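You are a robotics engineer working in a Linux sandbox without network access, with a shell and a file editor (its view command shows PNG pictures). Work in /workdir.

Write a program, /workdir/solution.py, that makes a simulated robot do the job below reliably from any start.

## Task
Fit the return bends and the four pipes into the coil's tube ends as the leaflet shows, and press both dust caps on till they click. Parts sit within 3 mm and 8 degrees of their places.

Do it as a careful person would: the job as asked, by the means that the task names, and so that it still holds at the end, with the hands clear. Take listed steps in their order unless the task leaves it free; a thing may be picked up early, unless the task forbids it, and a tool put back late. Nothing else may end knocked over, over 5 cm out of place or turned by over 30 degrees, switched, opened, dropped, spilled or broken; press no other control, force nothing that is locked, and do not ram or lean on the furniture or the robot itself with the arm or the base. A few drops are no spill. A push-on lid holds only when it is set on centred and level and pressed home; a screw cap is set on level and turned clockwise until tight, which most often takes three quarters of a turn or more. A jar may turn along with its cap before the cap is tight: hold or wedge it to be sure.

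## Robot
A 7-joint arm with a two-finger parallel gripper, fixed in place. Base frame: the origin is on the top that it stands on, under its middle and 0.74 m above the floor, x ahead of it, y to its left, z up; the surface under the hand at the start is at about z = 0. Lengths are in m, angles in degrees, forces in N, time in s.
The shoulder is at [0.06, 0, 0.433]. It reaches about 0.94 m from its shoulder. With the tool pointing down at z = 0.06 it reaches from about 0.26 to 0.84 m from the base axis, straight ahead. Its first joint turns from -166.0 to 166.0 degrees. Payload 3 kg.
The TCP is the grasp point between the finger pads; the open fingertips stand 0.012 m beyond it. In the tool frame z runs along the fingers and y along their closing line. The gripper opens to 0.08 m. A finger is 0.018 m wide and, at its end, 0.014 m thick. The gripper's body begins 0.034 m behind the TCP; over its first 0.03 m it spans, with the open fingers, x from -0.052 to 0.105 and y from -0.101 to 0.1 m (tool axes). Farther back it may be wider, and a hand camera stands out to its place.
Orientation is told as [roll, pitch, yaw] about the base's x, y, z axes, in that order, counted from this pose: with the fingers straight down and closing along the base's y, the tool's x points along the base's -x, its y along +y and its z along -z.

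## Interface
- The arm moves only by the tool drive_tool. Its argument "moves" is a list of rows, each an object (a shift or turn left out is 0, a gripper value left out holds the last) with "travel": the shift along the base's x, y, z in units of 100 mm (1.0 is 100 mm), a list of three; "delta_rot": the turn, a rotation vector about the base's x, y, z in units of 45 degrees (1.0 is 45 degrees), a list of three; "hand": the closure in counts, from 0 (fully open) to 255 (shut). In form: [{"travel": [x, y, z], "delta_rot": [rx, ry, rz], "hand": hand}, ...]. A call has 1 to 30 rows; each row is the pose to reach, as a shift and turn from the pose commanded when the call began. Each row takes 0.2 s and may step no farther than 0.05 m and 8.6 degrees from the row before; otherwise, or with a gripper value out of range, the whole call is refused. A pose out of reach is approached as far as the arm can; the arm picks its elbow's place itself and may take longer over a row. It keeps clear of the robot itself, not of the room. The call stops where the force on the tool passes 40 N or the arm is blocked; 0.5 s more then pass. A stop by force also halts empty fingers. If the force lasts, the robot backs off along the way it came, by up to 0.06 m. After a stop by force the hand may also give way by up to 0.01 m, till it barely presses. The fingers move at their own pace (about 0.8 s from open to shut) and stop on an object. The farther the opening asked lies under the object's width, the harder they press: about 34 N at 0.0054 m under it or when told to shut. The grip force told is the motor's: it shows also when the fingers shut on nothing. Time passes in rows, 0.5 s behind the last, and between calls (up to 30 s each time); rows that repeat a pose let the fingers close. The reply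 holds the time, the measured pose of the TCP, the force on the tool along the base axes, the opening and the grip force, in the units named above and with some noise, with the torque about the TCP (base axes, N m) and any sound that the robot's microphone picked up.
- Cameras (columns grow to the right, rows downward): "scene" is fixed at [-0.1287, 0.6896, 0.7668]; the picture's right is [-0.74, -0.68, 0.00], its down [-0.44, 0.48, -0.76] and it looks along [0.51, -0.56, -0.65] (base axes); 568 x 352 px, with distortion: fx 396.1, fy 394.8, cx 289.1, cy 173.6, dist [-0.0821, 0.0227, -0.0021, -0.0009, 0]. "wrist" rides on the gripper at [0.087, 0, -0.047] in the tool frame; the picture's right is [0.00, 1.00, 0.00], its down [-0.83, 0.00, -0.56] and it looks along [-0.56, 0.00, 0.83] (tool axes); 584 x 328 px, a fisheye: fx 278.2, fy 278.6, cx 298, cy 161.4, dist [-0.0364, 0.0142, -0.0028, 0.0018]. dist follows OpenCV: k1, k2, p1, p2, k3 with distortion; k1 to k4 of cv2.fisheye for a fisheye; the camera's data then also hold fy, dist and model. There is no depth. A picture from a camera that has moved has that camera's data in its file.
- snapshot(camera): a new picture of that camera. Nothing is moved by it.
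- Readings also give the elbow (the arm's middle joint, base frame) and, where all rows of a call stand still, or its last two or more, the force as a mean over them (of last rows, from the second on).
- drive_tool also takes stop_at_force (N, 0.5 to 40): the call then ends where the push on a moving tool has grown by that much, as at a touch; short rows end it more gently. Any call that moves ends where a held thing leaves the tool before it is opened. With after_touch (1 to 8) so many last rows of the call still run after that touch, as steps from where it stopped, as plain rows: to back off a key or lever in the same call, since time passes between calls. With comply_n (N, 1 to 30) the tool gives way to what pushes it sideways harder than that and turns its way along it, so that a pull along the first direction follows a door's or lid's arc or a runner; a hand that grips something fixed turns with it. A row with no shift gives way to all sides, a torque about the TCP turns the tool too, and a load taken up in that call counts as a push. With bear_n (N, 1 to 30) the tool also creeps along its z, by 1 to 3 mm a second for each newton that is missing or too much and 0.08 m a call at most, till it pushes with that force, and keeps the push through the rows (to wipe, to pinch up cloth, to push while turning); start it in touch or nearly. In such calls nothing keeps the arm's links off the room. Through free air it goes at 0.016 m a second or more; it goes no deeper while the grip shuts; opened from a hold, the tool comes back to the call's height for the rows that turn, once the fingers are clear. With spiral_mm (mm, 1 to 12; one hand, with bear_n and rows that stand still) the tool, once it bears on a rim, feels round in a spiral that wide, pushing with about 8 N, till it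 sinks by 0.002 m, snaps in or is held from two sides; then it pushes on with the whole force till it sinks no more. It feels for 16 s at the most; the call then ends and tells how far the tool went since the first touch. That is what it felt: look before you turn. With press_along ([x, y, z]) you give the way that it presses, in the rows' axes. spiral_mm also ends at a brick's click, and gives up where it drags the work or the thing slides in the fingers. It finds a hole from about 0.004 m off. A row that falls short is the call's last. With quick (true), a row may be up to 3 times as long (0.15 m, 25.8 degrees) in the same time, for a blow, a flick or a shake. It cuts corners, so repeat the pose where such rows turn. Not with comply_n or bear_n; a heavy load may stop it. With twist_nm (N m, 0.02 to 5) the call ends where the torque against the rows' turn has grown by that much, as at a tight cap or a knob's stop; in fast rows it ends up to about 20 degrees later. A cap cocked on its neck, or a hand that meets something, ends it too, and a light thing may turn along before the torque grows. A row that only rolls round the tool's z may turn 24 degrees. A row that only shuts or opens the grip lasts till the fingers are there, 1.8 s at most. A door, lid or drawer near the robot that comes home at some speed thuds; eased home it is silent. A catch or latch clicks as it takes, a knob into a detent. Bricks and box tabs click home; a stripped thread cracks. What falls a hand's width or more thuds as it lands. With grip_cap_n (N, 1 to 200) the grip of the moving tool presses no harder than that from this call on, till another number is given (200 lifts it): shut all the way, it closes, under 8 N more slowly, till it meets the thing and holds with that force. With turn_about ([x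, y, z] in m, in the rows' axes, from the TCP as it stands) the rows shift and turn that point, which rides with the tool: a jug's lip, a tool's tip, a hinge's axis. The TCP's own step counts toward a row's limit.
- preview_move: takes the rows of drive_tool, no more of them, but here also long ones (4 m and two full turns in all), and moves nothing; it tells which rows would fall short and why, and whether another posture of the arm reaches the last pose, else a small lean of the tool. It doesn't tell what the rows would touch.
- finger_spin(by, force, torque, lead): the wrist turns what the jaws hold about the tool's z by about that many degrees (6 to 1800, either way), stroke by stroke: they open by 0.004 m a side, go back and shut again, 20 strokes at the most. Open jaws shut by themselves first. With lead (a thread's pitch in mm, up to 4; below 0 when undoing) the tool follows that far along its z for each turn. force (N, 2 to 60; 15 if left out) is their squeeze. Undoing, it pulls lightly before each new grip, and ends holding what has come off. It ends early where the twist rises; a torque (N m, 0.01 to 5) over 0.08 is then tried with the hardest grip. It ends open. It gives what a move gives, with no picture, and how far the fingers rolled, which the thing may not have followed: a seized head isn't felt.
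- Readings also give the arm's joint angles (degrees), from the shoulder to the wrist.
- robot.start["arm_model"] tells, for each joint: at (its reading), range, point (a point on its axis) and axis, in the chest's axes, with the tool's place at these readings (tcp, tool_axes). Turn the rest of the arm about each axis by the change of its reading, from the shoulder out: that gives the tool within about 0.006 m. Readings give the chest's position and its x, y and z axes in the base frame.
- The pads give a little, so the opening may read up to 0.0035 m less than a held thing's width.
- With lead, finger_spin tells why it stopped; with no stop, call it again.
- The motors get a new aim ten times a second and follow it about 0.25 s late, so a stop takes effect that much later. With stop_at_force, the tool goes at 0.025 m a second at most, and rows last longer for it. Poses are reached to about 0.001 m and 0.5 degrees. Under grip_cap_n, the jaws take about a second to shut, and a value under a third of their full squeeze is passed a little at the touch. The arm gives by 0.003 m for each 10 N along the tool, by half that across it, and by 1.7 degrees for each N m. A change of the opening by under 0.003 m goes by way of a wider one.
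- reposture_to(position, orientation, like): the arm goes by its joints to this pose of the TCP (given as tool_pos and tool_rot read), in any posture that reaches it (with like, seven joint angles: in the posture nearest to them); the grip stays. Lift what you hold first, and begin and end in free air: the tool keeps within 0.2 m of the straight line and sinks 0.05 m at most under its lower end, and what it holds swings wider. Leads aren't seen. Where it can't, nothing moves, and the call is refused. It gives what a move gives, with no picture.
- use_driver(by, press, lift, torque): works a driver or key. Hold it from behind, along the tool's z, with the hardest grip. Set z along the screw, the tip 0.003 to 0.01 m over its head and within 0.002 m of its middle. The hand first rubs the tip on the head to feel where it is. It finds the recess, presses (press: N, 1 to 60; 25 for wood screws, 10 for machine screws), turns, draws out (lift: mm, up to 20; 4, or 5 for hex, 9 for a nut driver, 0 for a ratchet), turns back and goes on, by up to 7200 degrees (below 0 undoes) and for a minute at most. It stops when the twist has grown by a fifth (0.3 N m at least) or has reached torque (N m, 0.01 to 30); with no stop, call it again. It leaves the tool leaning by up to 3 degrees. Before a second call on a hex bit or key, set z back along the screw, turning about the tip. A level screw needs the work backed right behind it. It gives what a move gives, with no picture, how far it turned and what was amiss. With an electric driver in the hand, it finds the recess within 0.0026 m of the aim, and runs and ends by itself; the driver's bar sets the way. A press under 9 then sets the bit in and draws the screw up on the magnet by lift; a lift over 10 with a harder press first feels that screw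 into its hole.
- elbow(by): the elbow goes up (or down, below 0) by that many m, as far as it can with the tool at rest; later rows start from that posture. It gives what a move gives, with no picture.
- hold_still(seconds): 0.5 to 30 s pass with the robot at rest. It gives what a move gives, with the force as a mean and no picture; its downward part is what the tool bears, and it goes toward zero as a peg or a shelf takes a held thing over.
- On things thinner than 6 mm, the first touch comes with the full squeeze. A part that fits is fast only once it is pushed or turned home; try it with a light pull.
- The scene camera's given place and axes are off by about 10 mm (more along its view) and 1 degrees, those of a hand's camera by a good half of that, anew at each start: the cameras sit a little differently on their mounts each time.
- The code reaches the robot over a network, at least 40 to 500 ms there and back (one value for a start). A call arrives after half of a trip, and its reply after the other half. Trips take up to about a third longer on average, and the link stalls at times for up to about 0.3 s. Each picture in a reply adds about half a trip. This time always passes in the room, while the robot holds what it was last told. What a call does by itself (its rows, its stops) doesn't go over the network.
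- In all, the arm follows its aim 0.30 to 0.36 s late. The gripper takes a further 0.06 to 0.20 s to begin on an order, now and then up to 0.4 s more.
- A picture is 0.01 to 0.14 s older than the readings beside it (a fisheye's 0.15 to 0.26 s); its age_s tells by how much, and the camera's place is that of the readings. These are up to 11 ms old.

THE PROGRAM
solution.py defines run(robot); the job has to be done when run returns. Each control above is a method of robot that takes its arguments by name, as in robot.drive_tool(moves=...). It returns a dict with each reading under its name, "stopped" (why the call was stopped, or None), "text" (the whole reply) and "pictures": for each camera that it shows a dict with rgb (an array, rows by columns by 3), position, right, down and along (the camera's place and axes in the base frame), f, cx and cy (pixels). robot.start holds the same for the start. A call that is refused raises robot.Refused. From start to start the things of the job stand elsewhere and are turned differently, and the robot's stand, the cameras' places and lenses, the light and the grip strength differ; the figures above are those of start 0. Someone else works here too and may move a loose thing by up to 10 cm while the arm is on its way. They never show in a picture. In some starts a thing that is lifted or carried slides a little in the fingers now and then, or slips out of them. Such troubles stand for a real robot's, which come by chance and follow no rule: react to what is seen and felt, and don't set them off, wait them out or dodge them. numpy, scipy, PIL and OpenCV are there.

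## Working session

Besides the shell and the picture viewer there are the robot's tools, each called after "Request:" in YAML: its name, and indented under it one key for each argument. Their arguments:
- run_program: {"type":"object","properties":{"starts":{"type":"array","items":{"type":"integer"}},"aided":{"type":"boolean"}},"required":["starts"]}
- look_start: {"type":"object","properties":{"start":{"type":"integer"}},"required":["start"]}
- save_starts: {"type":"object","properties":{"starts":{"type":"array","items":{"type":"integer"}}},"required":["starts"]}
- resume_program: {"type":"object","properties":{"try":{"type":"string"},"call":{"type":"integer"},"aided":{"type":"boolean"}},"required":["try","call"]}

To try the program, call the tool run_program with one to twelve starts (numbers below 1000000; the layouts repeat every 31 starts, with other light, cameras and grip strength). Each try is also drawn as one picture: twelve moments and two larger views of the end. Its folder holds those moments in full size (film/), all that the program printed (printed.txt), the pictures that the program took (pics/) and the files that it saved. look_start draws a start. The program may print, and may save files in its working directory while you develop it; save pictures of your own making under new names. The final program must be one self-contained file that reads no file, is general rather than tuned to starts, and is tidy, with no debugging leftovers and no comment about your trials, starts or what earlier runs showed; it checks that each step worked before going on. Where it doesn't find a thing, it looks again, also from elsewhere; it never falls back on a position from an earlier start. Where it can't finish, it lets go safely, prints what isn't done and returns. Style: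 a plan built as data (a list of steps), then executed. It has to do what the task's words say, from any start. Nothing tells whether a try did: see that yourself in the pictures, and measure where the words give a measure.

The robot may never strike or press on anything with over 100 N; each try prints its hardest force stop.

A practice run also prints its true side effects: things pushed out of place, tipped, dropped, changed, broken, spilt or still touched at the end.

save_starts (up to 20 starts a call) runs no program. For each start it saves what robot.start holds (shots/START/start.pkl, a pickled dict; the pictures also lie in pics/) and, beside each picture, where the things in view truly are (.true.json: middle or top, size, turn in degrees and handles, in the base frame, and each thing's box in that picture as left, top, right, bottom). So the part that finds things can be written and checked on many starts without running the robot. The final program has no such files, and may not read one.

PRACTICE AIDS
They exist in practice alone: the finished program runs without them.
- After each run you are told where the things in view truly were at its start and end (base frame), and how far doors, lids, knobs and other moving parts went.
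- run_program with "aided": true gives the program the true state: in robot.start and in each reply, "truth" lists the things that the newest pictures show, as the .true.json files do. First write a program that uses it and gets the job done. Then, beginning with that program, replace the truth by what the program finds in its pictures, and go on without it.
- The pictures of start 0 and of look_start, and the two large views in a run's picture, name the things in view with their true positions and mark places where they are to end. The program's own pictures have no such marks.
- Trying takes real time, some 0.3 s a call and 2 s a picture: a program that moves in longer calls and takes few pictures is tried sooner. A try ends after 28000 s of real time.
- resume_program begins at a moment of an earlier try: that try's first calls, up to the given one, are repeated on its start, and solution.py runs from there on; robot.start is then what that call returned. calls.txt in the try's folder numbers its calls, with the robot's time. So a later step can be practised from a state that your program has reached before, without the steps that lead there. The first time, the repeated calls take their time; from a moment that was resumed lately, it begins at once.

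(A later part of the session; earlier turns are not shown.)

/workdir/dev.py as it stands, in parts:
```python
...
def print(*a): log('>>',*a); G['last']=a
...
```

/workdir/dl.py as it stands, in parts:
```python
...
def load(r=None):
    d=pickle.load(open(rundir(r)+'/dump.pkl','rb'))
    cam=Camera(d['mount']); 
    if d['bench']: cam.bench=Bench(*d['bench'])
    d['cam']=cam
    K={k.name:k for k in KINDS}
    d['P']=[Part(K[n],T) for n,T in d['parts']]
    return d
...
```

```bash
cd /workdir; cat src/b_model.py src/d_room.py
```

```text
# ---------------------------------------------------------------- the coil and its parts
# The bench frame lies on the bench under the coil's middle: x towards the cards, y to the left.

PITCH, ROW_SPACING = 0.03175, 0.0275
RIM_Z, SEAT_Z, CAP_SEAT_Z = 0.0736, 0.062, 0.116
FRONT, BACK = -0.5, 0.5
RACK_Z, STAND_FOOT_Z = 0.012, 0.006
CARD_SLOPE, CARD_TOP, WALL_X = 1.96, 0.27, 0.4
PAD_Z = 0.003  # the middle of the finger pads, along the tool's z


def both_sides(low, high):
    return [(low, high), ((low[0], -high[1], low[2]), (high[0], -low[1], high[2]))]


BRACKETS = both_sides((-0.031, 0.203, 0), (0.031, 0.217, 0.03))
STANDS = both_sides((0.03, 0.362, 0), (0.12, 0.398, 0.016))
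FIXTURES = ([((-0.051, -0.227, 0), (0.051, 0.227, 0.008)), ((-0.03, -0.203, 0), (0.03, 0.203, 0.056))]
            + BRACKETS + STANDS + both_sides((-0.04, 0.263, 0), (0.16, 0.325, RACK_Z)))


def tube(row, column, z=RIM_Z):
    return np.array([row * ROW_SPACING, (column - 5.5 - row / 2) * PITCH, z])


def ring(radius, z, flats=0):
    a = np.radians(np.arange(0, 360, 15))
    if flats:
        radius = radius / np.cos(a % (2 * np.pi / flats) - np.pi / flats)
    return np.c_[radius * np.cos(a), radius * np.sin(a), np.full(len(a), z)] / 1000


def loft(rings):
    """Convex pieces between successive rings."""
    return np.array([np.r_[a, b] for a, b in zip(rings, rings[1:]) if np.abs(a.mean(0) - b.mean(0)).max() > 1e-5])


def lathe(*profile):
    return loft([ring(*point) for point in profile])


def arch(degrees):
    return pose(0.022 * Z, turn(Y, -degrees)) @ pose(PITCH / 2 * X)


@dataclass(eq=False)
class Grasp:
    tool: np.ndarray  # the tool's pose in the part's frame
    width: float
    cost: float = 0.0
    contact: tuple = (0, 0, PAD_Z)  # where the pads bear, in the tool frame
    spare: float = 1.0  # by how much the fingers may open beyond the width
    aligns: bool = False  # the closing fingers turn the part into line
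    inserts: bool = True


def grasps(spot, yaws, tilts, depths, width, cost=0.0, across=0.0, **traits):
    """Grasps that close across a spot, lean about their closing line and hold it at some depth of the pads."""
    return [Grasp(pose(spot, turn(Z, yaw) @ turn(Y, tilt) @ DOWN) @ inv(pose(contact)), width,
                  cost + min(abs(tilt), 60) / 45 + ((contact[2] - PAD_Z) / 0.006) ** 2, contact, **traits)
            for yaw in yaws for tilt in tilts for contact in [(across * np.sign(tilt), 0, depth) for depth in depths]]


def either_way(*angles):
    return [*angles, *np.negative(angles)]


def pinches():
    """Grasps round the outside of a lying bend, from a leg's end to the arch."""
    flat = pose(axes=turn(X, -90))
    return [replace(grasp, tool=flat @ grasp.tool)
            for side in (1, -1)
            for yaw, x, z, width in ((60, 0.0015, 0.0165, 0.052), (45, 0.0032, 0.0187, 0.053),
                                     (30, 0.0055, 0.0205, 0.052), (0, 0.007, 0.022, 0.044))
            for grasp in grasps((side * x, -z, 0), (-side * yaw, 180 - side * yaw), range(-45, 46, 15),
                                [0.008, 0.0105], width, 2.0, inserts=False)]


@dataclass(eq=False)
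class Kind:
    name: str
    count: int
    pieces: np.ndarray  # its shape as convex pieces, the foot at the origin
    balls: np.ndarray  # its shape as balls: x, y, z, radius
    symmetry: int  # a turn about its z by this many degrees changes nothing
    rests: list  # its stable poses on a level top, from upright to the most awkward
    grasps: list

    @property
    def middle(self):
        return np.average(self.balls[:, :3], 0, self.balls[:, 3] ** 2)


TUBES = np.array([tube(row, column) for row in (FRONT, BACK) for column in range(12)])
TUBE_END = lathe((6.05, -17.5), (6.4, -12), (6.5, -3.6), (8.7, -0.3), (8.7, 0))
LEG = lathe((6, 0), (6, 11), (6, 22))
BEND = Kind(
    "return bend", 10,
    np.r_[LEG + PITCH / 2 * X, LEG - PITCH / 2 * X, loft([apply(arch(a), ring(6, 0)) for a in range(0, 181, 15)])],
    np.array([(side * PITCH / 2, 0, z, 0.006) for side in (1, -1) for z in (0.005, 0.011, 0.017)]
             + [(*arch(a)[:3, 3], 0.006) for a in np.linspace(0, 180, 9)]),
    180, [pose(), pose((0, 0.022, 0.006), turn(X, 90))],
    grasps((0, 0, 0.0235), (90, 270), range(-40, 41, 10), [PAD_Z, 0.007], 0.0438)
    + grasps((0, 0, 0.021), (90, 270), range(-80, 81, 5), [0.008, 0.0105], 0.0438)
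    + grasps((0, 0, 0.021), (90, 270), either_way(40, 45, 50, 55, 60), [0.0085], 0.0438, across=0.0055)
    + grasps((0, 0, 0.016), (90, 270), either_way(90, 105, 120), [0.008, 0.0105], 0.0438, inserts=False)
    + grasps((0, 0, 0.028), (90, 270), (-20, 0, 20), [0.0105], 0.0412, 3.0, inserts=False)
    + grasps((0, 0, 0.032), (90, 270), (-20, 0, 20), [0.0105], 0.04, 5.0, inserts=False)
    + grasps((0, 0, 0.0375), (0, 180), range(-45, 46, 15), [PAD_Z, 0.007], 0.012, 0.9, aligns=True)
    + [grasp for side in (1, -1) for grasp in
       grasps((side * 0.015, 0, 0.031), (0, 180), range(-30, 31, 15), [0.005], 0.012, 2.0)
       + grasps((side * 0.009, 0, 0.035), (0, 180), (-35, 0, 35), [0.008], 0.012, 2.0, aligns=True, inserts=False)
       + grasps((side * PITCH / 2, 0, 0.011), (90, 270), either_way(60, 75, 90, 105, 120), [0.008, 0.0105], 0.012, 2.0,
                spare=0.007, inserts=False)]
    + pinches())


def shank_grasps(pipe_length):
    """Grasps for a lying pipe: across its shank, or by its two ends."""
    flat = pose(axes=turn(X, -90))
    return (grasps((0, 0, 0.031), (90, 270), either_way(65, 75, 90, 105), [0.0095], 0.012, 1.0, aligns=True)
            + grasps((0, 0, 0.031), (90, 270), either_way(40, 45, 50, 55), [0.0085], 0.012, 1.0, across=0.0055)
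            + [grasp for z in (0.005, 0.018) for grasp in
               grasps((0, 0, z), (90, 270), either_way(65, 90, 115), [0.0095], 0.012, 2.0, aligns=True, inserts=False)]
            + [replace(grasp, tool=flat @ grasp.tool) for grasp in
               grasps((0, -pipe_length / 2, 0), (0, 180), range(-40, 41, 20), [0.008], pipe_length, 2.0,
                      inserts=False)])


OUTLET = Kind(
    "outlet pipe", 2,
    lathe((6, 0), (6, 15), (6, 30), (6, 45), (8, 45, 6), (8, 53, 6), (7.5, 53), (7.5, 65), (6, 67)),
    np.array([(0, 0, z, 0.006 if z < 0.047 else 0.0075) for z in np.linspace(0.005, 0.061, 10)]),
    60, [pose(), pose((0, 0.035, 0.006), turn(X, 87.5))],
    grasps((0, 0, 0.049), range(0, 360, 60), range(-45, 46, 15), [PAD_Z], 0.016)
    + grasps((0, 0, 0.06), range(0, 360, 60), either_way(35, 45, 55), [0.007], 0.016, 1.0)
    + grasps((0, 0, 0.062), range(30, 360, 60), either_way(35, 45, 55), [0.008], 0.015, 2.0)
    + grasps((0, 0, 0.055), (90, 270), either_way(65, 90, 115), [0.0095], 0.017, 2.0, aligns=True, inserts=False)
    + shank_grasps(0.067))
INLET = Kind(
    "thin inlet pipe", 2,
    lathe((6, 0), (6, 13), (6, 26), (6, 40), (2.3, 50), (2.3, 62), (2.3, 73), (1.3, 76)),
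    np.array([(0, 0, z, 0.006) for z in np.linspace(0.005, 0.039, 7)]
             + [(0, 0, z, 0.0025) for z in np.linspace(0.048, 0.074, 6)]),
    30, [pose(), pose((0, 0.03, 0.006), turn(X, 90))],
    grasps((0, 0, 0.04), range(0, 360, 30), (-15, 0, 15), [0.004], 0.012)
    + grasps((0, 0, 0.036), range(0, 360, 30), either_way(30, 45, 55), [PAD_Z, 0.008], 0.012)
    + grasps((0, 0, 0.062), (90, 270), either_way(65, 90, 115), [0.008], 0.0046, 3.0, aligns=True, inserts=False)
    + shank_grasps(0.076))
CAP = Kind(
    "dust cap", 2, lathe((10.6, 0), (10.6, 15.6)),
    np.array([(*point, 0.005) for z in (4.5, 11.1) for point in ring(6, z)[::3]]),
    30, [pose(), pose((0, 0.008, 0.0106), turn(X, 90)), pose(0.0156 * Z, turn(X, 180))],
    grasps((0, 0, 0.012), range(0, 360, 30), range(-45, 46, 15), [PAD_Z, 0.006], 0.021)
    + grasps((0, 0, 0.0135), range(0, 360, 30), range(-45, 46, 15), [0.009], 0.021, 2.0, inserts=False)
    + grasps((0, 0, 0.009), (90, 270), either_way(45, 55, 65, 75, 90), [0.0075], 0.021, 0.5)
    + grasps((0, 0, 0.006), range(0, 360, 30), either_way(135, 155, 175), [0.008], 0.021, across=0.002, inserts=False))
KINDS = [BEND, OUTLET, INLET, CAP]
STAND_HOLES = [(kind, (x, y, STAND_FOOT_Z)) for kind, x in ((INLET, 0.05), (OUTLET, 0.1)) for y in (-0.38, 0.38)]


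@dataclass(eq=False)
class Place:
    name: str
    kind: Kind
    pose: np.ndarray  # in the bench frame


def bend_place(name, one, other):
    a, b = tube(*one, SEAT_Z), tube(*other, SEAT_Z)
    return Place(name, BEND, pose((a + b) / 2, turn(Z, heading(b - a))))


ENDS = (("right", 0), ("left", 11))
ROW_PAIRS = list(enumerate((1, 3, 7, 9), 1))
TUBE_PLACES = (
    [bend_place(f"bend across the rows {n}", (FRONT, column), (BACK, column)) for n, column in ((1, 5), (2, 6))]
    + [bend_place(f"back-row bend {n}", (BACK, column), (BACK, column + 1)) for n, column in ROW_PAIRS]
    + [bend_place(f"front-row bend {n}", (FRONT, column), (FRONT, column + 1)) for n, column in ROW_PAIRS]
    + [Place(f"{end} outlet pipe", OUTLET, pose(tube(BACK, column, SEAT_Z))) for end, column in ENDS]
    + [Place(f"{end} inlet pipe", INLET, pose(tube(FRONT, column, SEAT_Z))) for end, column in ENDS])
CAP_PLACES = [Place(f"{end} dust cap", CAP, pose(tube(BACK, column, CAP_SEAT_Z))) for end, column in ENDS]
PLACES = TUBE_PLACES + CAP_PLACES


@dataclass(eq=False)
class Part:
    kind: Kind
    pose: np.ndarray  # in the base frame
    place: Place = None  # where it has been fitted

    @property
    def middle(self):
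        return apply(self.pose, self.kind.middle)

    @property
    def pieces(self):
        return apply(self.pose, self.kind.pieces)

    @property
    def spine(self):
        return apply(self.pose, self.kind.balls[:, :3])

    @property
    def in_stand(self):
        return self.kind in (OUTLET, INLET) and self.pose[2, 2] > 0.9 and self.pose[2, 3] < 0.02


# ---------------------------------------------------------------- room to move

MAP_CORNER, MAP_SIZE = np.array([-0.55, -0.8]), (1000, 1600)  # maps of the bench have 1 mm cells
MARGINS = np.array([0, 1, 2, 3, 5, 8, 13, 20])  # mm
RAISED = [(-5, 0, 120, 0, 65), (-35, 0, 148, 0, 55)]  # joints 2 to 6 with the hand high above the bench
TALL_THINGS = [((-0.03, -0.2, 0), (0.03, 0.2, 0.108))] + both_sides((WALL_X - 0.08, 0.6, 0), (WALL_X, 0.9, 2))
LEAD = 0.028  # the last, slow stretch of the hand's way to a part or a place
SWINGS = np.r_[-180:-14:7.5, -10, -6, -3, -1, 0, 1, 3, 6, 10, 15:180:7.5]


def corners(low, high):
    return grid(*zip(low, high))


def stepping_stones(start, goal, spread, rng, count=120):
    """Random postures that may lie on a route: just above its ends, and higher up between them."""
    lifted = [follow(q[None], shifted(tool_pose(q)[0], lift * (Z + rng.normal(0, 0.4, 3))))[0][0]
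              for q in (start, goal) for lift in np.linspace(0.03, 0.1, 6)]
    nodes = start + rng.choice([0, 0, 0.25, 0.5, 0.75, 1, 1], (count, 1)) * (goal - start)
    raised = np.c_[heading(tool_pose(nodes)[:, :3, 3] - SHOULDER), rng.choice(RAISED, count), nodes[:, 6]]
    shares = rng.uniform(0.1, 1, (count, 1)) * (np.arange(7) < rng.choice([4, 7, 7], (count, 1)))
    nodes = nodes + shares * (raised - nodes) + rng.normal(0, spread, (count, 7))
    return np.clip(np.r_[lifted, nodes], LOW + 3, HIGH - 3)


@dataclass(eq=False)
class Bench:
    frame: np.ndarray
    card_foot: np.ndarray = field(default_factory=lambda: np.full(MAP_SIZE[1], 0.15))  # x for each map column
    bare: np.ndarray = field(default_factory=lambda: np.zeros((0, 3)))  # points well inside the bench top

    def local(self, points):
        return apply(inv(self.frame), points)

    def cells(self, points):
        local = self.local(points)
        rows, columns = [np.clip(np.rint((local[..., k] - MAP_CORNER[k]) * 1000).astype(int), 0, MAP_SIZE[k] - 1)
                         for k in (0, 1)]
        return rows, columns, local[..., 2]

    def heights(self, solids):
        """A map of the heights, in 0.1 mm, of the cards, the fixtures and further convex solids."""
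        x, y = [MAP_CORNER[k] + np.arange(MAP_SIZE[k], dtype=np.float32) / 1000 for k in (0, 1)]
        cards = (np.clip((x[:, None] - self.card_foot) * CARD_SLOPE, 0, CARD_TOP) * 1e4).astype(np.int16)
        cards[(x[:, None] > WALL_X) | ((x[:, None] > WALL_X - 0.08) & (np.abs(y) > 0.6))] = 15000
        solids = ([corners(*box) for box in FIXTURES] + [TUBE_END[-1] + end for end in TUBES]
                  + [self.local(solid) for solid in solids])
        tops = np.zeros(MAP_SIZE, np.int16)
        for solid in sorted(solids, key=lambda s: s[:, 2].max()):
            hull = cv2.convexHull(np.int32((solid[:, :2] - MAP_CORNER)[:, ::-1] * 16000))
            cv2.fillConvexPoly(tops, hull, int(solid[:, 2].max() * 1e4), shift=4)
        return np.maximum(tops, cards)


class Room:
    """Clearances of the hand and the arm among the fixtures and the given parts."""

    def __init__(self, bench, parts):
        self.bench = bench
        self.heights = bench.heights([piece for part in parts for piece in part.pieces])
        grown, layers = np.where(self.heights > 0, self.heights, np.int16(-1000)), []
        for mm in range(MARGINS[-1] + 1):
            if mm in MARGINS:
                layers.append(grown + np.int16(10 * mm))
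            grown = cv2.dilate(grown, cv2.getStructuringElement((cv2.MORPH_CROSS, cv2.MORPH_RECT)[mm % 2], (3, 3)))
        self.layers = layers
        pipes = [bench.local(part.pieces).reshape(-1, 3) for part in parts if part.kind is not BEND]
        self.tall = TALL_THINGS + [(points.min(0), points.max(0)) for points in pipes]

    def height(self, points):
        return self.heights[self.bench.cells(points)[:2]] / 1e4

    def clearance(self, points):
        """For each set of points: its distance from the things on the bench (negative: it hits), and its height."""
        rows, columns, z = self.bench.cells(points)
        gaps = np.full(len(points), MARGINS[-1] / 1000)
        sets, lowest = np.broadcast_to(np.arange(len(points))[:, None], z.shape), z.min(1)
        for layer, mm in zip(self.layers[::-1], [*MARGINS[-2::-1], -1]):
            within = z * 1e4 < layer[rows, columns]
            rows, columns, z, sets = rows[within], columns[within], z[within], sets[within]
            gaps[sets] = mm / 1000
        near = base_distance(points[:, ::40]).min(1) < 0.1
        gaps[near] = np.minimum(gaps[near], base_distance(points[near]).min(1))
        return gaps, lowest

    def crowding(self, points, margins):
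        """For each set of points: how many come within each of the margins (mm) of something, all told."""
        rows, columns, z = self.bench.cells(points)
        gaps = 1000 * np.minimum(base_distance(points), z)
        return sum(((z * 1e4 < self.layers[list(MARGINS).index(mm)][rows, columns]) | (gaps < mm)).sum(1) ** 0.5
                   for mm in margins)

    def body_cost(self, tools):
        gap, height = self.clearance(apply(tools, BODY))
        return 2.5 * shortfall(np.minimum(gap, height), 0.003, 0.016)

    def finger_cost(self, tools, gaps, widths):
        """How tight it is for fingers that come with these gaps and shut to these widths."""
        gap, height = self.clearance(apply(tools, finger_points(gaps)))
        shut = np.minimum(*self.clearance(apply(tools, finger_points(widths))))
        return 2.5 * shortfall(gap, 0, 0.004) + 0.5 * shortfall(height, 0.0005, 0.002) + np.where(shut < 0, np.inf, 0)

    def hand_gap(self, tools, load):
        return np.minimum(*self.clearance(apply(tools, np.r_[BODY, load])))

    def arm_gaps(self, q):
        """The arm's distance from the robot itself, and that of its forearm and wrist from the room."""
        balls, own = arm_balls(q)
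        arm = BALLS[:, 0] < 6
        p = self.bench.local(balls[:, arm])
        card = ((self.bench.card_foot.min() - p[..., 0]) * CARD_SLOPE + p[..., 2]) / np.hypot(CARD_SLOPE, 1)
        gaps = [p[..., 2] - 0.03, WALL_X - p[..., 0], np.maximum(card, p[..., 2] - CARD_TOP)]
        return own, (np.min(gaps + [box_distance(p, *box) for box in self.tall], 0) - BALLS[arm, 4]).min(1)

    def strain(self, q):
        """How awkward each posture is."""
        own, room = self.arm_gaps(q)
        elbow_room = np.minimum(2.5 * (HIGH[3] - q[:, 3]), (q[:, 3] - 30) / 2)
        other_room = np.delete(np.minimum(q - LOW, HIGH - q), 3, 1).min(1)
        return (3 * shortfall(np.minimum(elbow_room, other_room), 2, 16) + 5 * shortfall(own, 0.012, 0.06)
                + 3 * shortfall(room, 0.01, 0.05) + 0.6 * (q[:, 2] / 90) ** 2
                + 0.5 * (q[:, 4] / 90) ** 2 + (np.abs(q[:, 4]) > 100))

    def ways_out(self, tool, load, plumb):
        """Runs of shifts that take the hand from a pose into free air, each with how much tighter it gets."""
        up, lifts = unit(Z - tool[2, 1] * tool[:3, 1]), np.arange(0, 0.2, LEAD / 2)
        upright = np.minimum(lifts, LEAD * plumb)
        for way in turn(tool[:3, 1], np.array([0, -15, 15, -30, 30, -45, 45, -60, 60])) @ up:
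            shifts = np.outer(upright, Z) + np.outer(lifts - upright, way)
            tools = shifted(tool, shifts)
            body, carried = [np.minimum(*self.clearance(apply(tools, points))) for points in (BODY, load)]
            costs = np.maximum.accumulate(2.5 * shortfall(body, 0.002, 0.016)
                                          + np.where((carried < 0) & (lifts > 0.02), np.inf, 0))
            merit = np.minimum(body, carried) - 0.06 * lifts - (shifts[:, 2] < 0.055) - np.isinf(costs)
            if merit.max() > 0:
                yield costs[merit.argmax()] - costs[0], shifts[:merit.argmax() + 1]

    def approach(self, tool, way_out, near):
        """The strain of the best move to a pose along a way, and the posture in which that move begins."""
        q = postures(tool, SWINGS).reshape(-1, 7)
        q = q[joint_room(q) > 0.8]
        cost = np.zeros(len(q))
        for shift in [*way_out[:-1:2], way_out[-1]]:
            if not len(q):
                return np.inf, None
            higher, reached = follow(q, shifted(tool, shift)) if shift.any() else (q, True)
            cost = np.maximum(cost, self.strain(higher) + shortfall(-np.abs(higher - q).max(1), -30, -10))
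            keep = reached & np.isfinite(cost)
            q, cost = higher[keep], cost[keep]
        if not len(q):
            return np.inf, None
        cost = cost + np.abs(q - near).max(1) / 500
        return cost.min(), q[cost.argmin()]

    def route(self, start, goal, load, rng, direct):
        """Postures through which straight joint moves lead from start to goal, or None."""
        def gaps(q):
            return np.c_[(*self.arm_gaps(q), self.hand_gap(shifted(tool_pose(q), -0.01 * Z), load))]

        ample = np.array([0.045, 0.03, 0.02])
        ends = np.array([start, goal])
        at_ends = gaps(ends) - 0.002
        floor = min(tool_pose(ends)[:, 2, 3].min() - 0.015, 0.18)

        def free(q, leeway):
            """Whether the gaps are ample; within some degrees of the ends they may be as tight as they are there."""
            away = np.abs(q[:, None] - ends).max(2)[:, :, None]
            needed = np.minimum(at_ends, ample * (1 - leeway / 40)) + np.maximum(away - leeway, 0) * 0.0006
            return (gaps(q) >= np.minimum(needed.min(1), ample)).all(1) & (tool_pose(q)[:, 2, 3] > floor)

        def passable(a, b, leeway):
            return free(np.linspace(a, b, int(np.abs((b - a) / (2, 2, 2, 2, 4, 4, 6)).max()) + 2), leeway).all()

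        if direct and passable(start, goal, 4):
            return [goal]
        for spread, leeway in ((0, 4), (8, 10), (20, 25), (45, 25)):
            nodes = stepping_stones(start, goal, spread, rng)
            nodes = np.r_[ends, nodes[free(nodes, leeway) & (nodes[:, 3] > 40)][:60]]
            lengths = length(nodes[:, None] - nodes) + 40
            lengths[0, 1] = lengths[1, 0] = 0
            checked = set()
            for _ in range(250):
                onward, path = dijkstra(lengths, indices=1, return_predecessors=True)[1], [0]
                while onward[path[-1]] >= 0:
                    path.append(onward[path[-1]])
                if path[-1] != 1:
                    break
                for a, b in zip(path, path[1:]):
                    if (a, b) not in checked and not passable(nodes[a], nodes[b], leeway):
                        lengths[a, b] = lengths[b, a] = 0
                        break
                    checked.add((a, b))
                else:
                    return list(nodes[path[1:]])
        return None

    def viewpoints(self, targets, distance, load, rng, tries=1500):
        """Easy postures in which the wrist camera looks at one of the targets from about that far."""
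        cameras = (turn(Z, rng.uniform(0, 360, tries)) @ turn(X, 180 - 50 * np.sqrt(rng.uniform(0, 1, tries)))
                   @ turn(Z, rng.uniform(0, 360, tries)))
        eyes = rng.choice(targets, tries) - cameras[:, :, 2] * distance * rng.uniform(0.85, 1.2, (tries, 1))
        q = postures(pose(eyes, cameras @ turn(X, -6)) @ inv(CAMERA_MOUNT), rng.normal(0, 25, tries)).reshape(-1, 7)
        q = q[joint_room(q) > 4]
        q = q[(self.strain(q) < 0.3) & (angle(tool_pose(q)[:, :3, 2], -Z) < 50)][:300]
        return q[self.hand_gap(shifted(tool_pose(q), -0.03 * Z), load) >= 0.02]
```

```bash
cd /workdir; cat src/f_arm.py src/g_look.py; grep -n -A16 "def best_views" src/e_vision.py; cat hard.py
```

```text
# ---------------------------------------------------------------- moving


class Setback(Exception):
    """Something did not go as planned, but may be tried again after a look round a point."""

    def __init__(self, what, around=None, radius=0.12):
        super().__init__(what)
        self.around, self.radius = around, radius


class Arm:
    """The robot's controls in absolute poses."""

    def __init__(self, robot):
        self.robot, self.sounds = robot, []
        self.note(robot.start)
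        self.aim = self.tool

    def note(self, reply):
        spin = Rotation.from_euler("xyz", reply["tool_rot"], degrees=True).as_matrix()
        self.tool, self.q = pose(reply["tool_pos"], spin @ DOWN), np.array(reply["joint angles"])
        self.gap, self.squeeze, self.support = reply["finger_gap"], reply["grasp_force"], reply["contact_force"][2]
        if reply.get("heard"):
            self.sounds.append(str(reply["heard"]))

    @property
    def holding(self):
        return self.squeeze > 5 and self.gap > 0.001

    @property
    def clicked(self):
        return any(word in sound for sound in self.sounds for word in ("snap", "click"))

    def above(self, goal):
        return self.tool[2, 3] - goal[2, 3]

    def arrive(self, reply, aim):
        """Notes a move's reply. Tells whether the move ran to its end."""
        self.note(reply)
        whole = not reply["stopped"] and "out of reach" not in reply["text"]
        self.aim = aim if whole else self.tool
        return whole

    def rows(self, poses):
        return [{"travel": (10 * (T[:3, 3] - self.aim[:3, 3])).tolist(),
                 "delta_rot": (rotvec(self.aim, T) / 45).tolist()} for T in poses]

    def path(self, goals, step=0.015):
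        poses = [self.aim]
        for goal in goals:
            shift, spin = apart(poses[-1], goal)
            count = min(int(max(shift / step, spin / 6)) + 1, 29 // len(goals))
            poses += list(between(poses[-1], goal, np.arange(1, count + 1) / count))
        return poses[1:]

    def reaches(self, *goals):
        return "would fall short" not in self.robot.preview_move(moves=self.rows(self.path(goals)))

    def line(self, *goals, step=0.015, rest=0, **options):
        """Goes in straight lines through the goals. Tells whether it got to the last."""
        moves = self.rows(self.path(goals, step) + rest * [goals[-1]])
        return self.arrive(self.robot.drive_tool(moves=moves, **options), goals[-1])

    def withdraw(self, *goals):
        """Goes out through the goals, and once more for the last if something has cut that short."""
        if not self.line(*goals, stop_at_force=15):
            self.line(goals[-1], stop_at_force=15)

    def ease_to(self, goal, offset):
        """Moves gently to a pose by way of an offset from it, making up any shortfall. Tells if it got there."""
        aim = shifted(goal, offset)
        for target, step in ((aim, 0.015), (goal, 0.003)):
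            if not self.line(aim, step=step, rest=1, stop_at_force=6):
                return False
            for _ in range(2):
                if np.greater(apart(self.tool, target), (0.0006, 0.6)).any():
                    self.line(target @ inv(self.tool) @ self.aim, rest=1, stop_at_force=8)
            aim = shifted(self.aim, -offset)
        return apart(self.tool, goal)[0] < 0.003

    def lower(self, depth, force):
        """Goes down by about that much, or as far as it takes till the tool bears on something."""
        for stretch, step in [(depth, 0.002)] + [(0.002, 0.001)] * 5:
            whole = self.line(shifted(self.aim, -stretch * Z), step=step, rest=1, stop_at_force=force)
            if not whole or self.support > force / 2:
                return

    def feel_in(self, force):
        """Presses down, feeling round in a spiral for the hole."""
        reply = self.robot.drive_tool(moves=[{}] * 4, bear_n=force, spiral_mm=5, press_along=[0, 0, -1])
        self.note(reply)
        self.aim = self.tool

    def swing(self, q, halvings=3):
        """Goes by the joints to a posture, in shorter pieces where the robot refuses that."""
        goal = tool_pose(q)[0]
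        angles = Rotation.from_matrix(goal[:3, :3] @ DOWN).as_euler("xyz", degrees=True)
        try:
            reply = self.robot.reposture_to(position=goal[:3, 3].tolist(), orientation=angles.tolist(), like=q.tolist())
        except self.robot.Refused:
            if np.less(apart(self.tool, goal), (0.03, 15)).all() and np.abs(q - self.q).max() < 25:
                return self.line(goal, stop_at_force=10)
            return halvings > 0 and all(self.swing(piece, halvings - 1) for piece in ((self.q + q) / 2, q))
        return self.arrive(reply, goal)

    def grip(self, gap, at=None):
        at, counts = self.aim if at is None else at, int(round(255 * (1 - np.clip(gap / WIDEST, 0, 1))))
        move = {} if at is self.aim else self.rows([at])[0]
        self.arrive(self.robot.drive_tool(moves=[{**move, "hand": counts}] * 2), at)

    def wait(self, seconds=0.5):
        self.note(self.robot.hold_still(seconds=seconds))

    def picture(self):
        return self.robot.snapshot(camera="wrist")["pictures"]["wrist"]


def hops(start, goal):
    """A straight joint move, cut up until the tool stays near a straight line in each piece."""
    path = tool_pose(np.linspace(start, goal, 13))[:, :3, 3]
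    sag = min(path[0, 2], path[-1, 2]) - path[:, 2].min()
    if sag < 0.03 and length(path - np.linspace(path[0], path[-1], 13)).max() < 0.13:
        return [goal]
    return hops(start, (start + goal) / 2) + hops((start + goal) / 2, goal)


# ---------------------------------------------------------------- finding the things

WORK_AREA = np.array([(-0.42, -0.66), (0.3, 0.66)])  # in the bench frame


class Scout:
    """Moves the arm about and keeps track of where the things are."""

    def __init__(self, robot):
        self.arm, self.camera, self.rng = Arm(robot), Camera(), np.random.default_rng(0)
        self.parts, self.views = [], []
        self.held = None  # the part in the fingers, posed in the tool frame
        self.capped = []  # the places where a cap has clicked

    @property
    def bench(self):
        return self.camera.bench

    def others(self, part):
        return [other for other in self.parts if other is not part]

    def loose(self):
        return [part for part in self.parts if not part.place]

    def goal(self, place):
        """Where a place is in the base frame; a cap's place goes with the top of its pipe."""
        goal = self.bench.frame @ place.pose
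        for pipe in self.parts if place.kind is CAP else []:
            top = apply(pipe.pose, (CAP_SEAT_Z - SEAT_Z + 0.01) * Z)
            if pipe.kind is OUTLET and pipe.place and length(top - goal[:3, 3]) < 0.03:
                return shifted(goal, (top - goal[:3, 3]) * (1, 1, 0))
        return goal

    def sits_in(self, part, place):
        """Whether a part is in a place. A cap may be farther off, as it rides on the top of its pipe."""
        off = inv(self.bench.frame @ place.pose) @ part.pose
        near = length(off[:3, 3]) < (0.005 if part.kind is CAP else 0.0025)
        in_line = part.kind is not BEND or abs(off[1, 0]) < 0.1
        return part.kind is place.kind and near and angle(off[:3, 2], Z) < 6.5 and in_line

    def missing(self):
        return [kind for kind in KINDS if sum(part.kind is kind for part in self.parts) < kind.count]

    def load(self):
        return load_points(self.arm.gap, self.held)

    def check_hold(self):
        if self.held and not self.arm.holding:
            kind, self.held = self.held.kind, None
            raise Setback(f"the {kind.name} slipped out of the fingers", self.arm.tool[:3, 3], 0.18)

    def look(self, settled=False):
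        if not settled:
            self.arm.wait()
        self.views = self.views[-29:] + [View(self.camera, self.arm.picture(), self.arm.tool, self.arm.gap)]
        return self.views[-1]

    def back_off(self, room, hemmed_in):
        """Takes the hand a little higher in a straight line, or all the way out from between things."""
        tool = self.arm.tool
        upward = 0.02 * Z + 0.01 * unit((tool[:3, 3] - SHOULDER) * (1, 1, 0)) * (not hemmed_in)
        ways = room.ways_out(tool, self.load(), False) if hemmed_in else []
        _, shifts = min(ways, key=lambda way: way[0], default=(0, [upward]))
        self.arm.line(shifted(tool, shifts[-1]), stop_at_force=10)

    def travel(self, goal):
        """Goes through free air to a posture. Tells whether there was a way."""
        room = Room(self.bench, self.parts)
        for tried in range(4):
            hemmed_in = room.hand_gap(shifted(self.arm.tool, [-0.01 * Z]), self.load())[0] < 0.008
            route = (tried or not hemmed_in) and room.route(self.arm.q, goal, self.load(), self.rng, direct=not tried)
            there = route and all(self.arm.swing(q) for a, b in zip([self.arm.q] + route, route) for q in hops(a, b))
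            self.check_hold()
            if there:
                return True
            self.back_off(room, hemmed_in)
        return False

    def look_from(self, q):
        if not self.travel(q):
            raise Setback("the arm found no way")
        return self.look()

    def find_coil(self):
        """Looks round from above the cards until the pattern of tube ends shows."""
        self.arm.line(shifted(self.arm.tool, max(0.34 - self.arm.tool[2, 3], 0) * Z), step=0.03)
        side, best = np.sign(self.arm.q[0]) or 1, (0.4, None, None)
        for count, bearing in enumerate(side * np.array([45, 0, -45, -90, -20, 20, 90])):
            for radius in (0.42,) if count < 3 else (0.36, 0.5):
                tool = pose(SHOULDER * (1, 1, 0), turn(Z, bearing)) @ pose((radius, 0, 0.34), turn(Y, 25) @ DOWN)
                q = postures(tool, np.zeros(1))[0]
                if self.arm.swing(q[np.nanargmin(np.abs(q[:, 2]) + np.abs(q[:, 4]))]):
                    view = self.look()
                    best = max(best, (*spot_coil(view), view), key=lambda found: found[0])
            if count >= 2 and best[0] > 0.6:
                break
        if best[1] is None:
            raise Setback("the coil is not in view")
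        self.camera.bench = Bench(best[1])

    def measure_coil(self):
        """Looks at the coil with the hand turned in many ways; that gives both its pose and the camera's mount."""
        for _ in range(2):
            for count, (y, distance) in enumerate([(-0.12, 0.28), (0.12, 0.28), (-0.14, 0.19), (0.14, 0.19),
                                                   (-0.05, 0.18), (0.05, 0.18)]):
                if count in (0, 2):
                    align(self.camera, self.views)
                    calibrate(self.camera, self.views, (8, 5, 3))
                room = Room(self.bench, self.pipes_in_stands())
                q = room.viewpoints(apply(self.bench.frame, [(0, y, RIM_Z)]), distance, self.load(), self.rng)
                if len(q):
                    novelty = np.min([apart(tool_pose(q), view.tool)[1] for view in self.views], 0)
                    self.look_from(q[np.argmax(np.minimum(novelty, 80) - 0.05 * length(q - self.arm.q))])
            align(self.camera, self.views)
            if calibrate(self.camera, self.views, (8, 5, 3, 2, 2)) > 0.4:
                return
        raise Setback("the coil's tube ends do not match the pictures")

    def pipes_in_stands(self):
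        return [Part(kind, self.bench.frame @ pose(hole)) for kind, hole in STAND_HOLES]

    def tour(self, spots, distance, most, views=()):
        """Takes up to that many pictures, so that each of the spots has been seen from several sides."""
        def insight(tool):
            rays = apply(tool, self.camera.mount[:3, 3]) - spots
            weight = self.views[-1].sees(spots, tool) * np.clip(2.6 - length(rays) / distance * 1.4, 0, 1)
            weight = weight * np.clip((70 - angle(rays, Z)) / 20, 0, 1)
            return weight[:, None, None] * (np.eye(3) - unit(rays)[:, :, None] * unit(rays)[:, None])

        def doubt(known):
            return np.mean(np.linalg.det(known + 0.3 * np.eye(3)) ** -0.5, -1)

        q = Room(self.bench, self.parts).viewpoints(spots, distance, self.load(), self.rng)
        offers = np.array([insight(tool) for tool in tool_pose(q)])
        known, chosen = sum((insight(view.tool) for view in views), np.zeros((len(spots), 3, 3))), []
        while len(chosen) < min(most, len(q)):
            chosen.append(np.argmin(doubt(known + offers)))
            known, offers[chosen[-1]] = known + offers[chosen[-1]], 0
        views = list(views)
        while chosen:
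            chosen.sort(key=lambda k: -length(q[k] - self.arm.q))
            views.append(self.look_from(q[chosen.pop()]))
        return views

    def open_space(self, spacing, heights, around=None, radius=None):
        """A lattice of points at these heights over the bench and the fixtures, or its part around a point."""
        room = Room(self.bench, [])
        points = apply(self.bench.frame, grid(*[np.arange(*span, spacing) for span in WORK_AREA.T], [0]))
        if around is not None:
            points = points[length((points - around)[:, :2]) < radius]
        points = points[self.bench.local(points)[:, 0] < self.bench.card_foot[self.bench.cells(points)[1]] + 0.02]
        floor = room.height(points)
        return (points[:, None] + (floor[:, None] + heights)[..., None] * Z).reshape(-1, 3)

    def take_stock(self, views, around=None, radius=None):
        """Brings the list of loose parts up to date with the views."""
        for part in self.loose():
            good = best_views(views, part.spine)
            if len(good) >= 2 and (around is None or length((part.middle - around)[:2]) < radius):
                seen, match = measured(part, good, self.others(part))
                if match < 0.45 or length(seen.middle - part.middle) > 0.004:
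                    self.parts.remove(part)
                elif match > 0.6 and not part.in_stand:
                    part.pose = seen.pose
        voxels = self.open_space(0.004, np.arange(0.004, 0.07, 0.004), around, radius)
        for _ in range(2):
            count = len(self.parts)
            for cloud in clouds(views, self.parts, voxels)[:20] if self.missing() else []:
                part = identify(cloud, views, self.missing(), self.parts)
                if part and all(length(part.middle - other.middle) > 0.008 for other in self.parts):
                    self.parts.append(part)
                    part.place = next((place for place in TUBE_PLACES + self.capped if self.sits_in(part, place)), None)
            if len(self.parts) == count:
                break

    def survey(self):
        """Looks over the whole bench, and again from elsewhere while parts are missing."""
        views = [] if self.parts else self.views
        self.parts = self.parts or self.pipes_in_stands()
        for most in (8, 5, 5):
            views = self.tour(self.open_space(0.03, [0.01]), 0.33, most, views)
            map_bench(self.bench, views)
            self.take_stock(views)
            if not self.missing():
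                return

    def search(self, around, radius):
        """Looks closely at the surroundings of a point, and farther afield for a part that has gone."""
        views = []
        for most, reach in ((3, radius), (3, radius + 0.08)):
            spots = self.open_space(reach / 6, [0.012], around, reach)
            if len(spots):
                views = self.tour(spots, 0.17 + reach / 2, most, views)
                self.take_stock(views, around, reach + 0.04)
            if not self.missing():
                return
        self.survey()
289:def best_views(views, points, count=5):
290-    """The nearest views of the points, from different sides."""
291-    middle = points.mean(0)
292-    rays = np.array([view.eye - middle for view in views])
293-    merit = np.array([view.sees(points).mean() ** 2 for view in views]) / length(rays) * (length(rays) < 0.65)
294-    chosen = []
295-    while len(chosen) < count and merit.max() > 0.1:
296-        chosen.append(merit.argmax())
297-        merit = merit * np.clip(angle(rays, rays[chosen[-1]]) / 30, 0, 1)
298-    return [views[k] for k in chosen]
299-
300-
301-def rough_poses(kind, seeds, cloud, views, others):
302-    """Of the seed poses, those that come to cover the cloud's pixels best while staying inside the warm areas."""
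303-    radii, evidence = kind.balls[:, 3], []
304-    for view in views:
305-        uv = view.project(cloud)
from wide import *
def show(b,t):
    if not t.stops: return 'NONE'
    s=t.stops[-1]; return 'cost %.1f s%.1f %s w%.0f -> %s t%d'%(t.cost,t.surcharge,[round(float(x.cost),1) for x in t.stops],t.grasp.width*1e3,b.local(s.spot[:3,3]).round(2),angle(s.spot[:3,2],Z))
if __name__=='__main__':
  for h in H[int(sys.argv[1])::2]:
    b,parts,p=get(*h); t=time.time()
    pl=Planner(b,p.kind,[o for o in parts if o.kind in(OUTLET,INLET)],near,[],rng); pk=pl.any_picks(p.pose); t1=time.time()-t
    c=pl.cheapest(pk); goal=b.frame@[P for P in TUBE_PLACES+CAP_PLACES if P.kind is p.kind][-1].pose
    print(h[0],len(pk),'pick %.1f'%c.cost,c.stops and rotvec(pose(),inv(c.stops[0].tool)@p.pose@c.grasp.tool).round(),show(b,pl.detour(pk,p.middle,goal)),'%.0fs %.0fs'%(t1,time.time()-t),flush=True)
```

```bash
cd /workdir; ls runs/040_start138 runs/040_start138/pics | head -60; cat wide.py lay.py dl.py; sed -n 105,126p runs/040_start138/calls.txt | cut -c1-400; python3 - <<'E'
import json
t=json.load(open('shots/14/pics/'+sorted(__import__('os').listdir('shots/14/pics'))[2]))
print(type(t))
E
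ls shots/14/pics
```

```text
runs/040_start138:
calls.txt
dump.pkl
film
film.png
log.txt
pics
printed.txt
solution.py

runs/040_start138/pics:
000_scene.json
000_scene.png
000_wrist.json
000_wrist.png
005_wrist.json
005_wrist.png
009_wrist.json
009_wrist.png
013_wrist.json
013_wrist.png
017_wrist.json
017_wrist.png
021_wrist.json
021_wrist.png
025_wrist.json
025_wrist.png
029_wrist.json
029_wrist.png
033_wrist.json
033_wrist.png
037_wrist.json
037_wrist.png
041_wrist.json
041_wrist.png
045_wrist.json
045_wrist.png
050_wrist.json
050_wrist.png
057_wrist.json
057_wrist.png
061_wrist.json
061_wrist.png
066_wrist.json
066_wrist.png
073_wrist.json
073_wrist.png
080_wrist.json
080_wrist.png
085_wrist.json
085_wrist.png
089_wrist.json
089_wrist.png
092_wrist.json
092_wrist.png
097_wrist.json
097_wrist.png
1003_wrist.json
1003_wrist.png
1006_wrist.json
from off import *
near=np.array([0,0,0,130,0,50,0.]); rng=np.random.default_rng(0)
H=[(4,.05,.24),(5,-.09,-.17),(7,.04,-.18),(9,-.09,.09),(9,-.1,.15),(10,-.14,.07),(11,-.08,-.23,'11_11'),(13,-.12,.15),(14,-.05,-.12,'11_14'),(15,-.12,.25),(17,-.06,-.2,'11_17'),(22,.04,-.01),(26,-.11,-.13)]
def get(i,x,y,src=None):
    b,parts=layout(i)
    if src: d=load(src); b,parts=d['cam'].bench,d['P']
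    p=min(parts,key=lambda p:length(b.local(p.middle)[:2]-(x,y)))
    return b,parts,p
def wide(i,x,y,src=None):
    b,parts,p=get(i,x,y,src)
    room=Room(b,[o for o in parts if o.kind in(OUTLET,INLET)]); R=[]; nh=0
    Gs=[g for g in p.kind.grasps if (p.pose@g.tool)[2,2]<-.3]
    for it in range(12):
        N=2000; k=rng.integers(len(Gs),size=N); T=np.array([g.tool for g in Gs])[k]; W=np.array([g.width for g in Gs])[k]
        j=np.c_[rng.uniform(-.005,.005,N),np.zeros(N),rng.uniform(-.002,.001,N),np.zeros(N),rng.uniform(-.2,.2,N),np.zeros(N)]
        r=np.c_[np.zeros((N,3)),rng.normal(0,.25,N),np.zeros(N),rng.normal(0,.3,N)]
        tools=nudged(nudged(p.pose@T,j)@pose(.007*Z),r)@pose(-.007*Z)
        balls=apply(inv(tools)@p.pose,p.kind.balls[:,:3]); rad=p.kind.balls[:,3]
        d2=np.maximum(np.abs(balls[...,0])-.009,0)**2+np.maximum(balls[...,2]-.012,0)**2
        ext=np.where(d2<rad**2,np.abs(balls[...,1])+np.sqrt(np.maximum(rad**2-d2,0)),0); ext=np.where((W[:,None]<.013)&(ext>.03),0,ext).max(1)
        gap=np.maximum(2*ext,W)+.004
        ok=np.isfinite(room.finger_cost(tools,gap)); idx=np.flatnonzero(ok)
        idx=idx[np.isfinite(room.body_cost(tools[idx]))] if len(idx) else idx
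        nh+=len(idx)
        for n in idx[:150]:
            q=postures(tools[n],SWINGS).reshape(-1,7); q=q[joint_room(q)>1]
            if len(q):
                own,rm=room.arm_gaps(q); m=np.minimum(own,rm); a=m.argmax()
                R.append((m[a],own[a],np.degrees(length(r[n])),W[n],np.degrees(r[n,[3,5]]).round(),(j[n,0]*1e3).round(),tools[n][:3,2].round(2),tools[n][:3,0].round(2),q[a].round()))
    print(i,p.kind.name,p.middle.round(3),'x',p.pose[:3,0].round(2),'z',p.pose[:3,2].round(2),'coil',b.frame[:2,3].round(2),round(heading(b.frame[:3,0])),'hand',nh,'arm',[sum(r[0]>t for r in R) for t in(0,.006,.012,.02)])
    for r in sorted(R,key=lambda r:r[2]/10-min(r[0],.014)*500)[:2]: print('    %.3f %.3f'%r[:2],*r[3:])
if __name__=='__main__':
  for h in H[int(sys.argv[1])::2]: wide(*h)
import json,pickle,numpy as np,cv2
def things(i):
    T={}
    for c in('scene','wrist'):
        for t in json.load(open(f'shots/{i}/pics/000_{c}.true.json'))['things']:
            T[(t['name'],tuple(t['centre']))]=t
    return list(T.values())
def frame(T):
    a=[np.array(t['centre'][:2]) for t in T if t['name']=='thin inlet pipe']
    b=[np.array(t['centre'][:2]) for t in T if t['name']=='outlet pipe']
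    o=(a[0]+a[1])/2; y=a[0]-a[1]; L=np.linalg.norm(y); y/=L; x=np.array([y[1],-y[0]])
    return o,np.array([x,y]),L,[(np.array([x,y])@(q-o)).round(3) for q in b]
if __name__=='__main__':
  im=np.full((1000,1500,3),255,np.uint8)
  P=lambda q:(int(750-q[1]*1200),int(400-q[0]*1200))
  for i in range(31):
    T=things(i);o,R,L,b=frame(T)
    base=R@(np.array([0.06,0])-o)
    yaw=np.degrees(np.arctan2(R[0,1],R[0,0]))
    rr=sorted(np.hypot(t['centre'][0]-.06,t['centre'][1]) for t in T if t['name'] not in('circuit chart','leaflet'))
    print(i,'L',round(L,3),b[0],b[1],'base',base.round(2),'yaw',round(yaw),'r',np.round(rr[:2],2),np.round(rr[-3:],2),[(t['name'][:4],(R@(np.array(t['centre'][:2])-o)).round(3).tolist(),t['size'],round(t['yaw']-yaw)) for t in T if t['name'] in('circuit chart','leaflet')])
    cv2.circle(im,P(base),8,(0,0,0),1); cv2.line(im,P(base),P(base+R@[.05,0]),(0,0,0)); cv2.putText(im,str(i),P(base+[-.015,0]),0,.4,(0,0,0))
    for t in T:
        q=R@(np.array(t['centre'][:2])-o)
        if t['name']=='return bend':
            d=R@[np.cos(np.radians(t['yaw'])),np.sin(np.radians(t['yaw']))]*.02
            c=(0,120,0) if t['tilt']==0 else (255,0,0) if t['tilt']<30 else (0,0,255)
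            cv2.line(im,P(q-d),P(q+d),c,2)
            if t['tilt']: cv2.putText(im,str(i),P(q),0,.45,c)
        elif t['name']=='dust cap': cv2.circle(im,P(q),10,(0,200,255),2)
        else: cv2.circle(im,P(q),6,(200,0,200),1)
  cv2.imwrite('pics/lay.png',im)
# load a dump
import pickle,glob,sys,time,cv2,numpy as np
from sol import *
import sol
np.set_printoptions(precision=4,suppress=True,linewidth=200)
def rundir(r):
    if r is None: return sorted(glob.glob('runs/*'))[-1]
    if str(r).startswith('runs'): return r
    a,_,b=str(r).partition('_'); return glob.glob('runs/%03d_start%s'%(int(a),b or '*'))[0]
def load(r=None):
    d=pickle.load(open(rundir(r)+'/dump.pkl','rb'))
    cam=Camera(d['mount']); 
    if d['bench']: cam.bench=Bench(*d['bench'])
    d['cam']=cam
    K={k.name:k for k in KINDS}
    d['P']=[Part(K[n],T) for n,T in d['parts']]
    return d
def rgb(d,i): return cv2.imdecode(d['pics'][i][0]['rgb'],1)
def view(d,i):
    p,tool,gap,tr=d['pics'][i]; p=dict(p); p['rgb']=rgb(d,i)
    v=View(d['cam'],p,tool,gap); v.rgb=p['rgb']; v.truth=tr; return v
def truths(d,upto=None):
    T=[]
    for p in d['pics'][:upto]:
        for t in p[3] or []:
            if not any(np.linalg.norm(np.subtract(t['centre'],u['centre']))<.004 for u in T): T.append(t)
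    return T
def centre(p):
    P=p.kind.pieces.reshape(-1,3); return apply(p.pose,(P.min(0)+P.max(0))/2)
def compare(parts,T,verbose=False):
    T=[t for t in T if t['name'] not in('leaflet','circuit chart')]
    out=[];used=set(); worst=0
    for t in T:
        c=[p for p in parts if p.kind.name==t['name']]
        p=min(c,key=lambda p:length(centre(p)-t['centre'])) if c else None
        e=(centre(p)-t['centre'])*1000 if p else np.full(3,999.)
        if length(e)>15: out.append(f"MISSED {t}"); continue
        used.add(id(p)); tilt=angle(p.pose[:3,2],Z)
        dy=(heading(p.pose[:3,0])-t['yaw']+90)%180-90 if p.kind is BEND else 0
        worst=max(worst,length(e))
        if verbose or length(e)>2 or abs(dy)>3 or abs(tilt-t['tilt'])>3: out.append(f"{t['name']} {t['centre']} err {e.round(1)} yaw {dy:.1f} tilt {tilt:.0f}/{t['tilt']}")
    for p in parts:
        if id(p) not in used: out.append(f"GHOST {p.kind.name} {centre(p)}")
    return len(T),worst,out
105 254.1 s hold_still
106 254.5 s snapshot
107 257.7 s reposture_to
108 259.2 s hold_still
109 259.7 s snapshot
110 263.5 s reposture_to
111 265.0 s hold_still
112 265.5 s snapshot
113 298.3 s reposture_to
114 301.4 s reposture_to
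115 301.9 s preview_move
116 303.8 s drive_tool
117 304.3 s snapshot
118 308.7 s drive_tool
119 312.1 s drive_tool
120 313.6 s drive_tool
121 316.2 s drive_tool
122 318.1 s drive_tool
123 322.4 s drive_tool
124 324.5 s drive_tool
125 327.9 s reposture_to
126 330.5 s reposture_to
<class 'dict'>
000_scene.json
000_scene.png
000_scene.true.json
000_wrist.json
000_wrist.png
000_wrist.true.json
```

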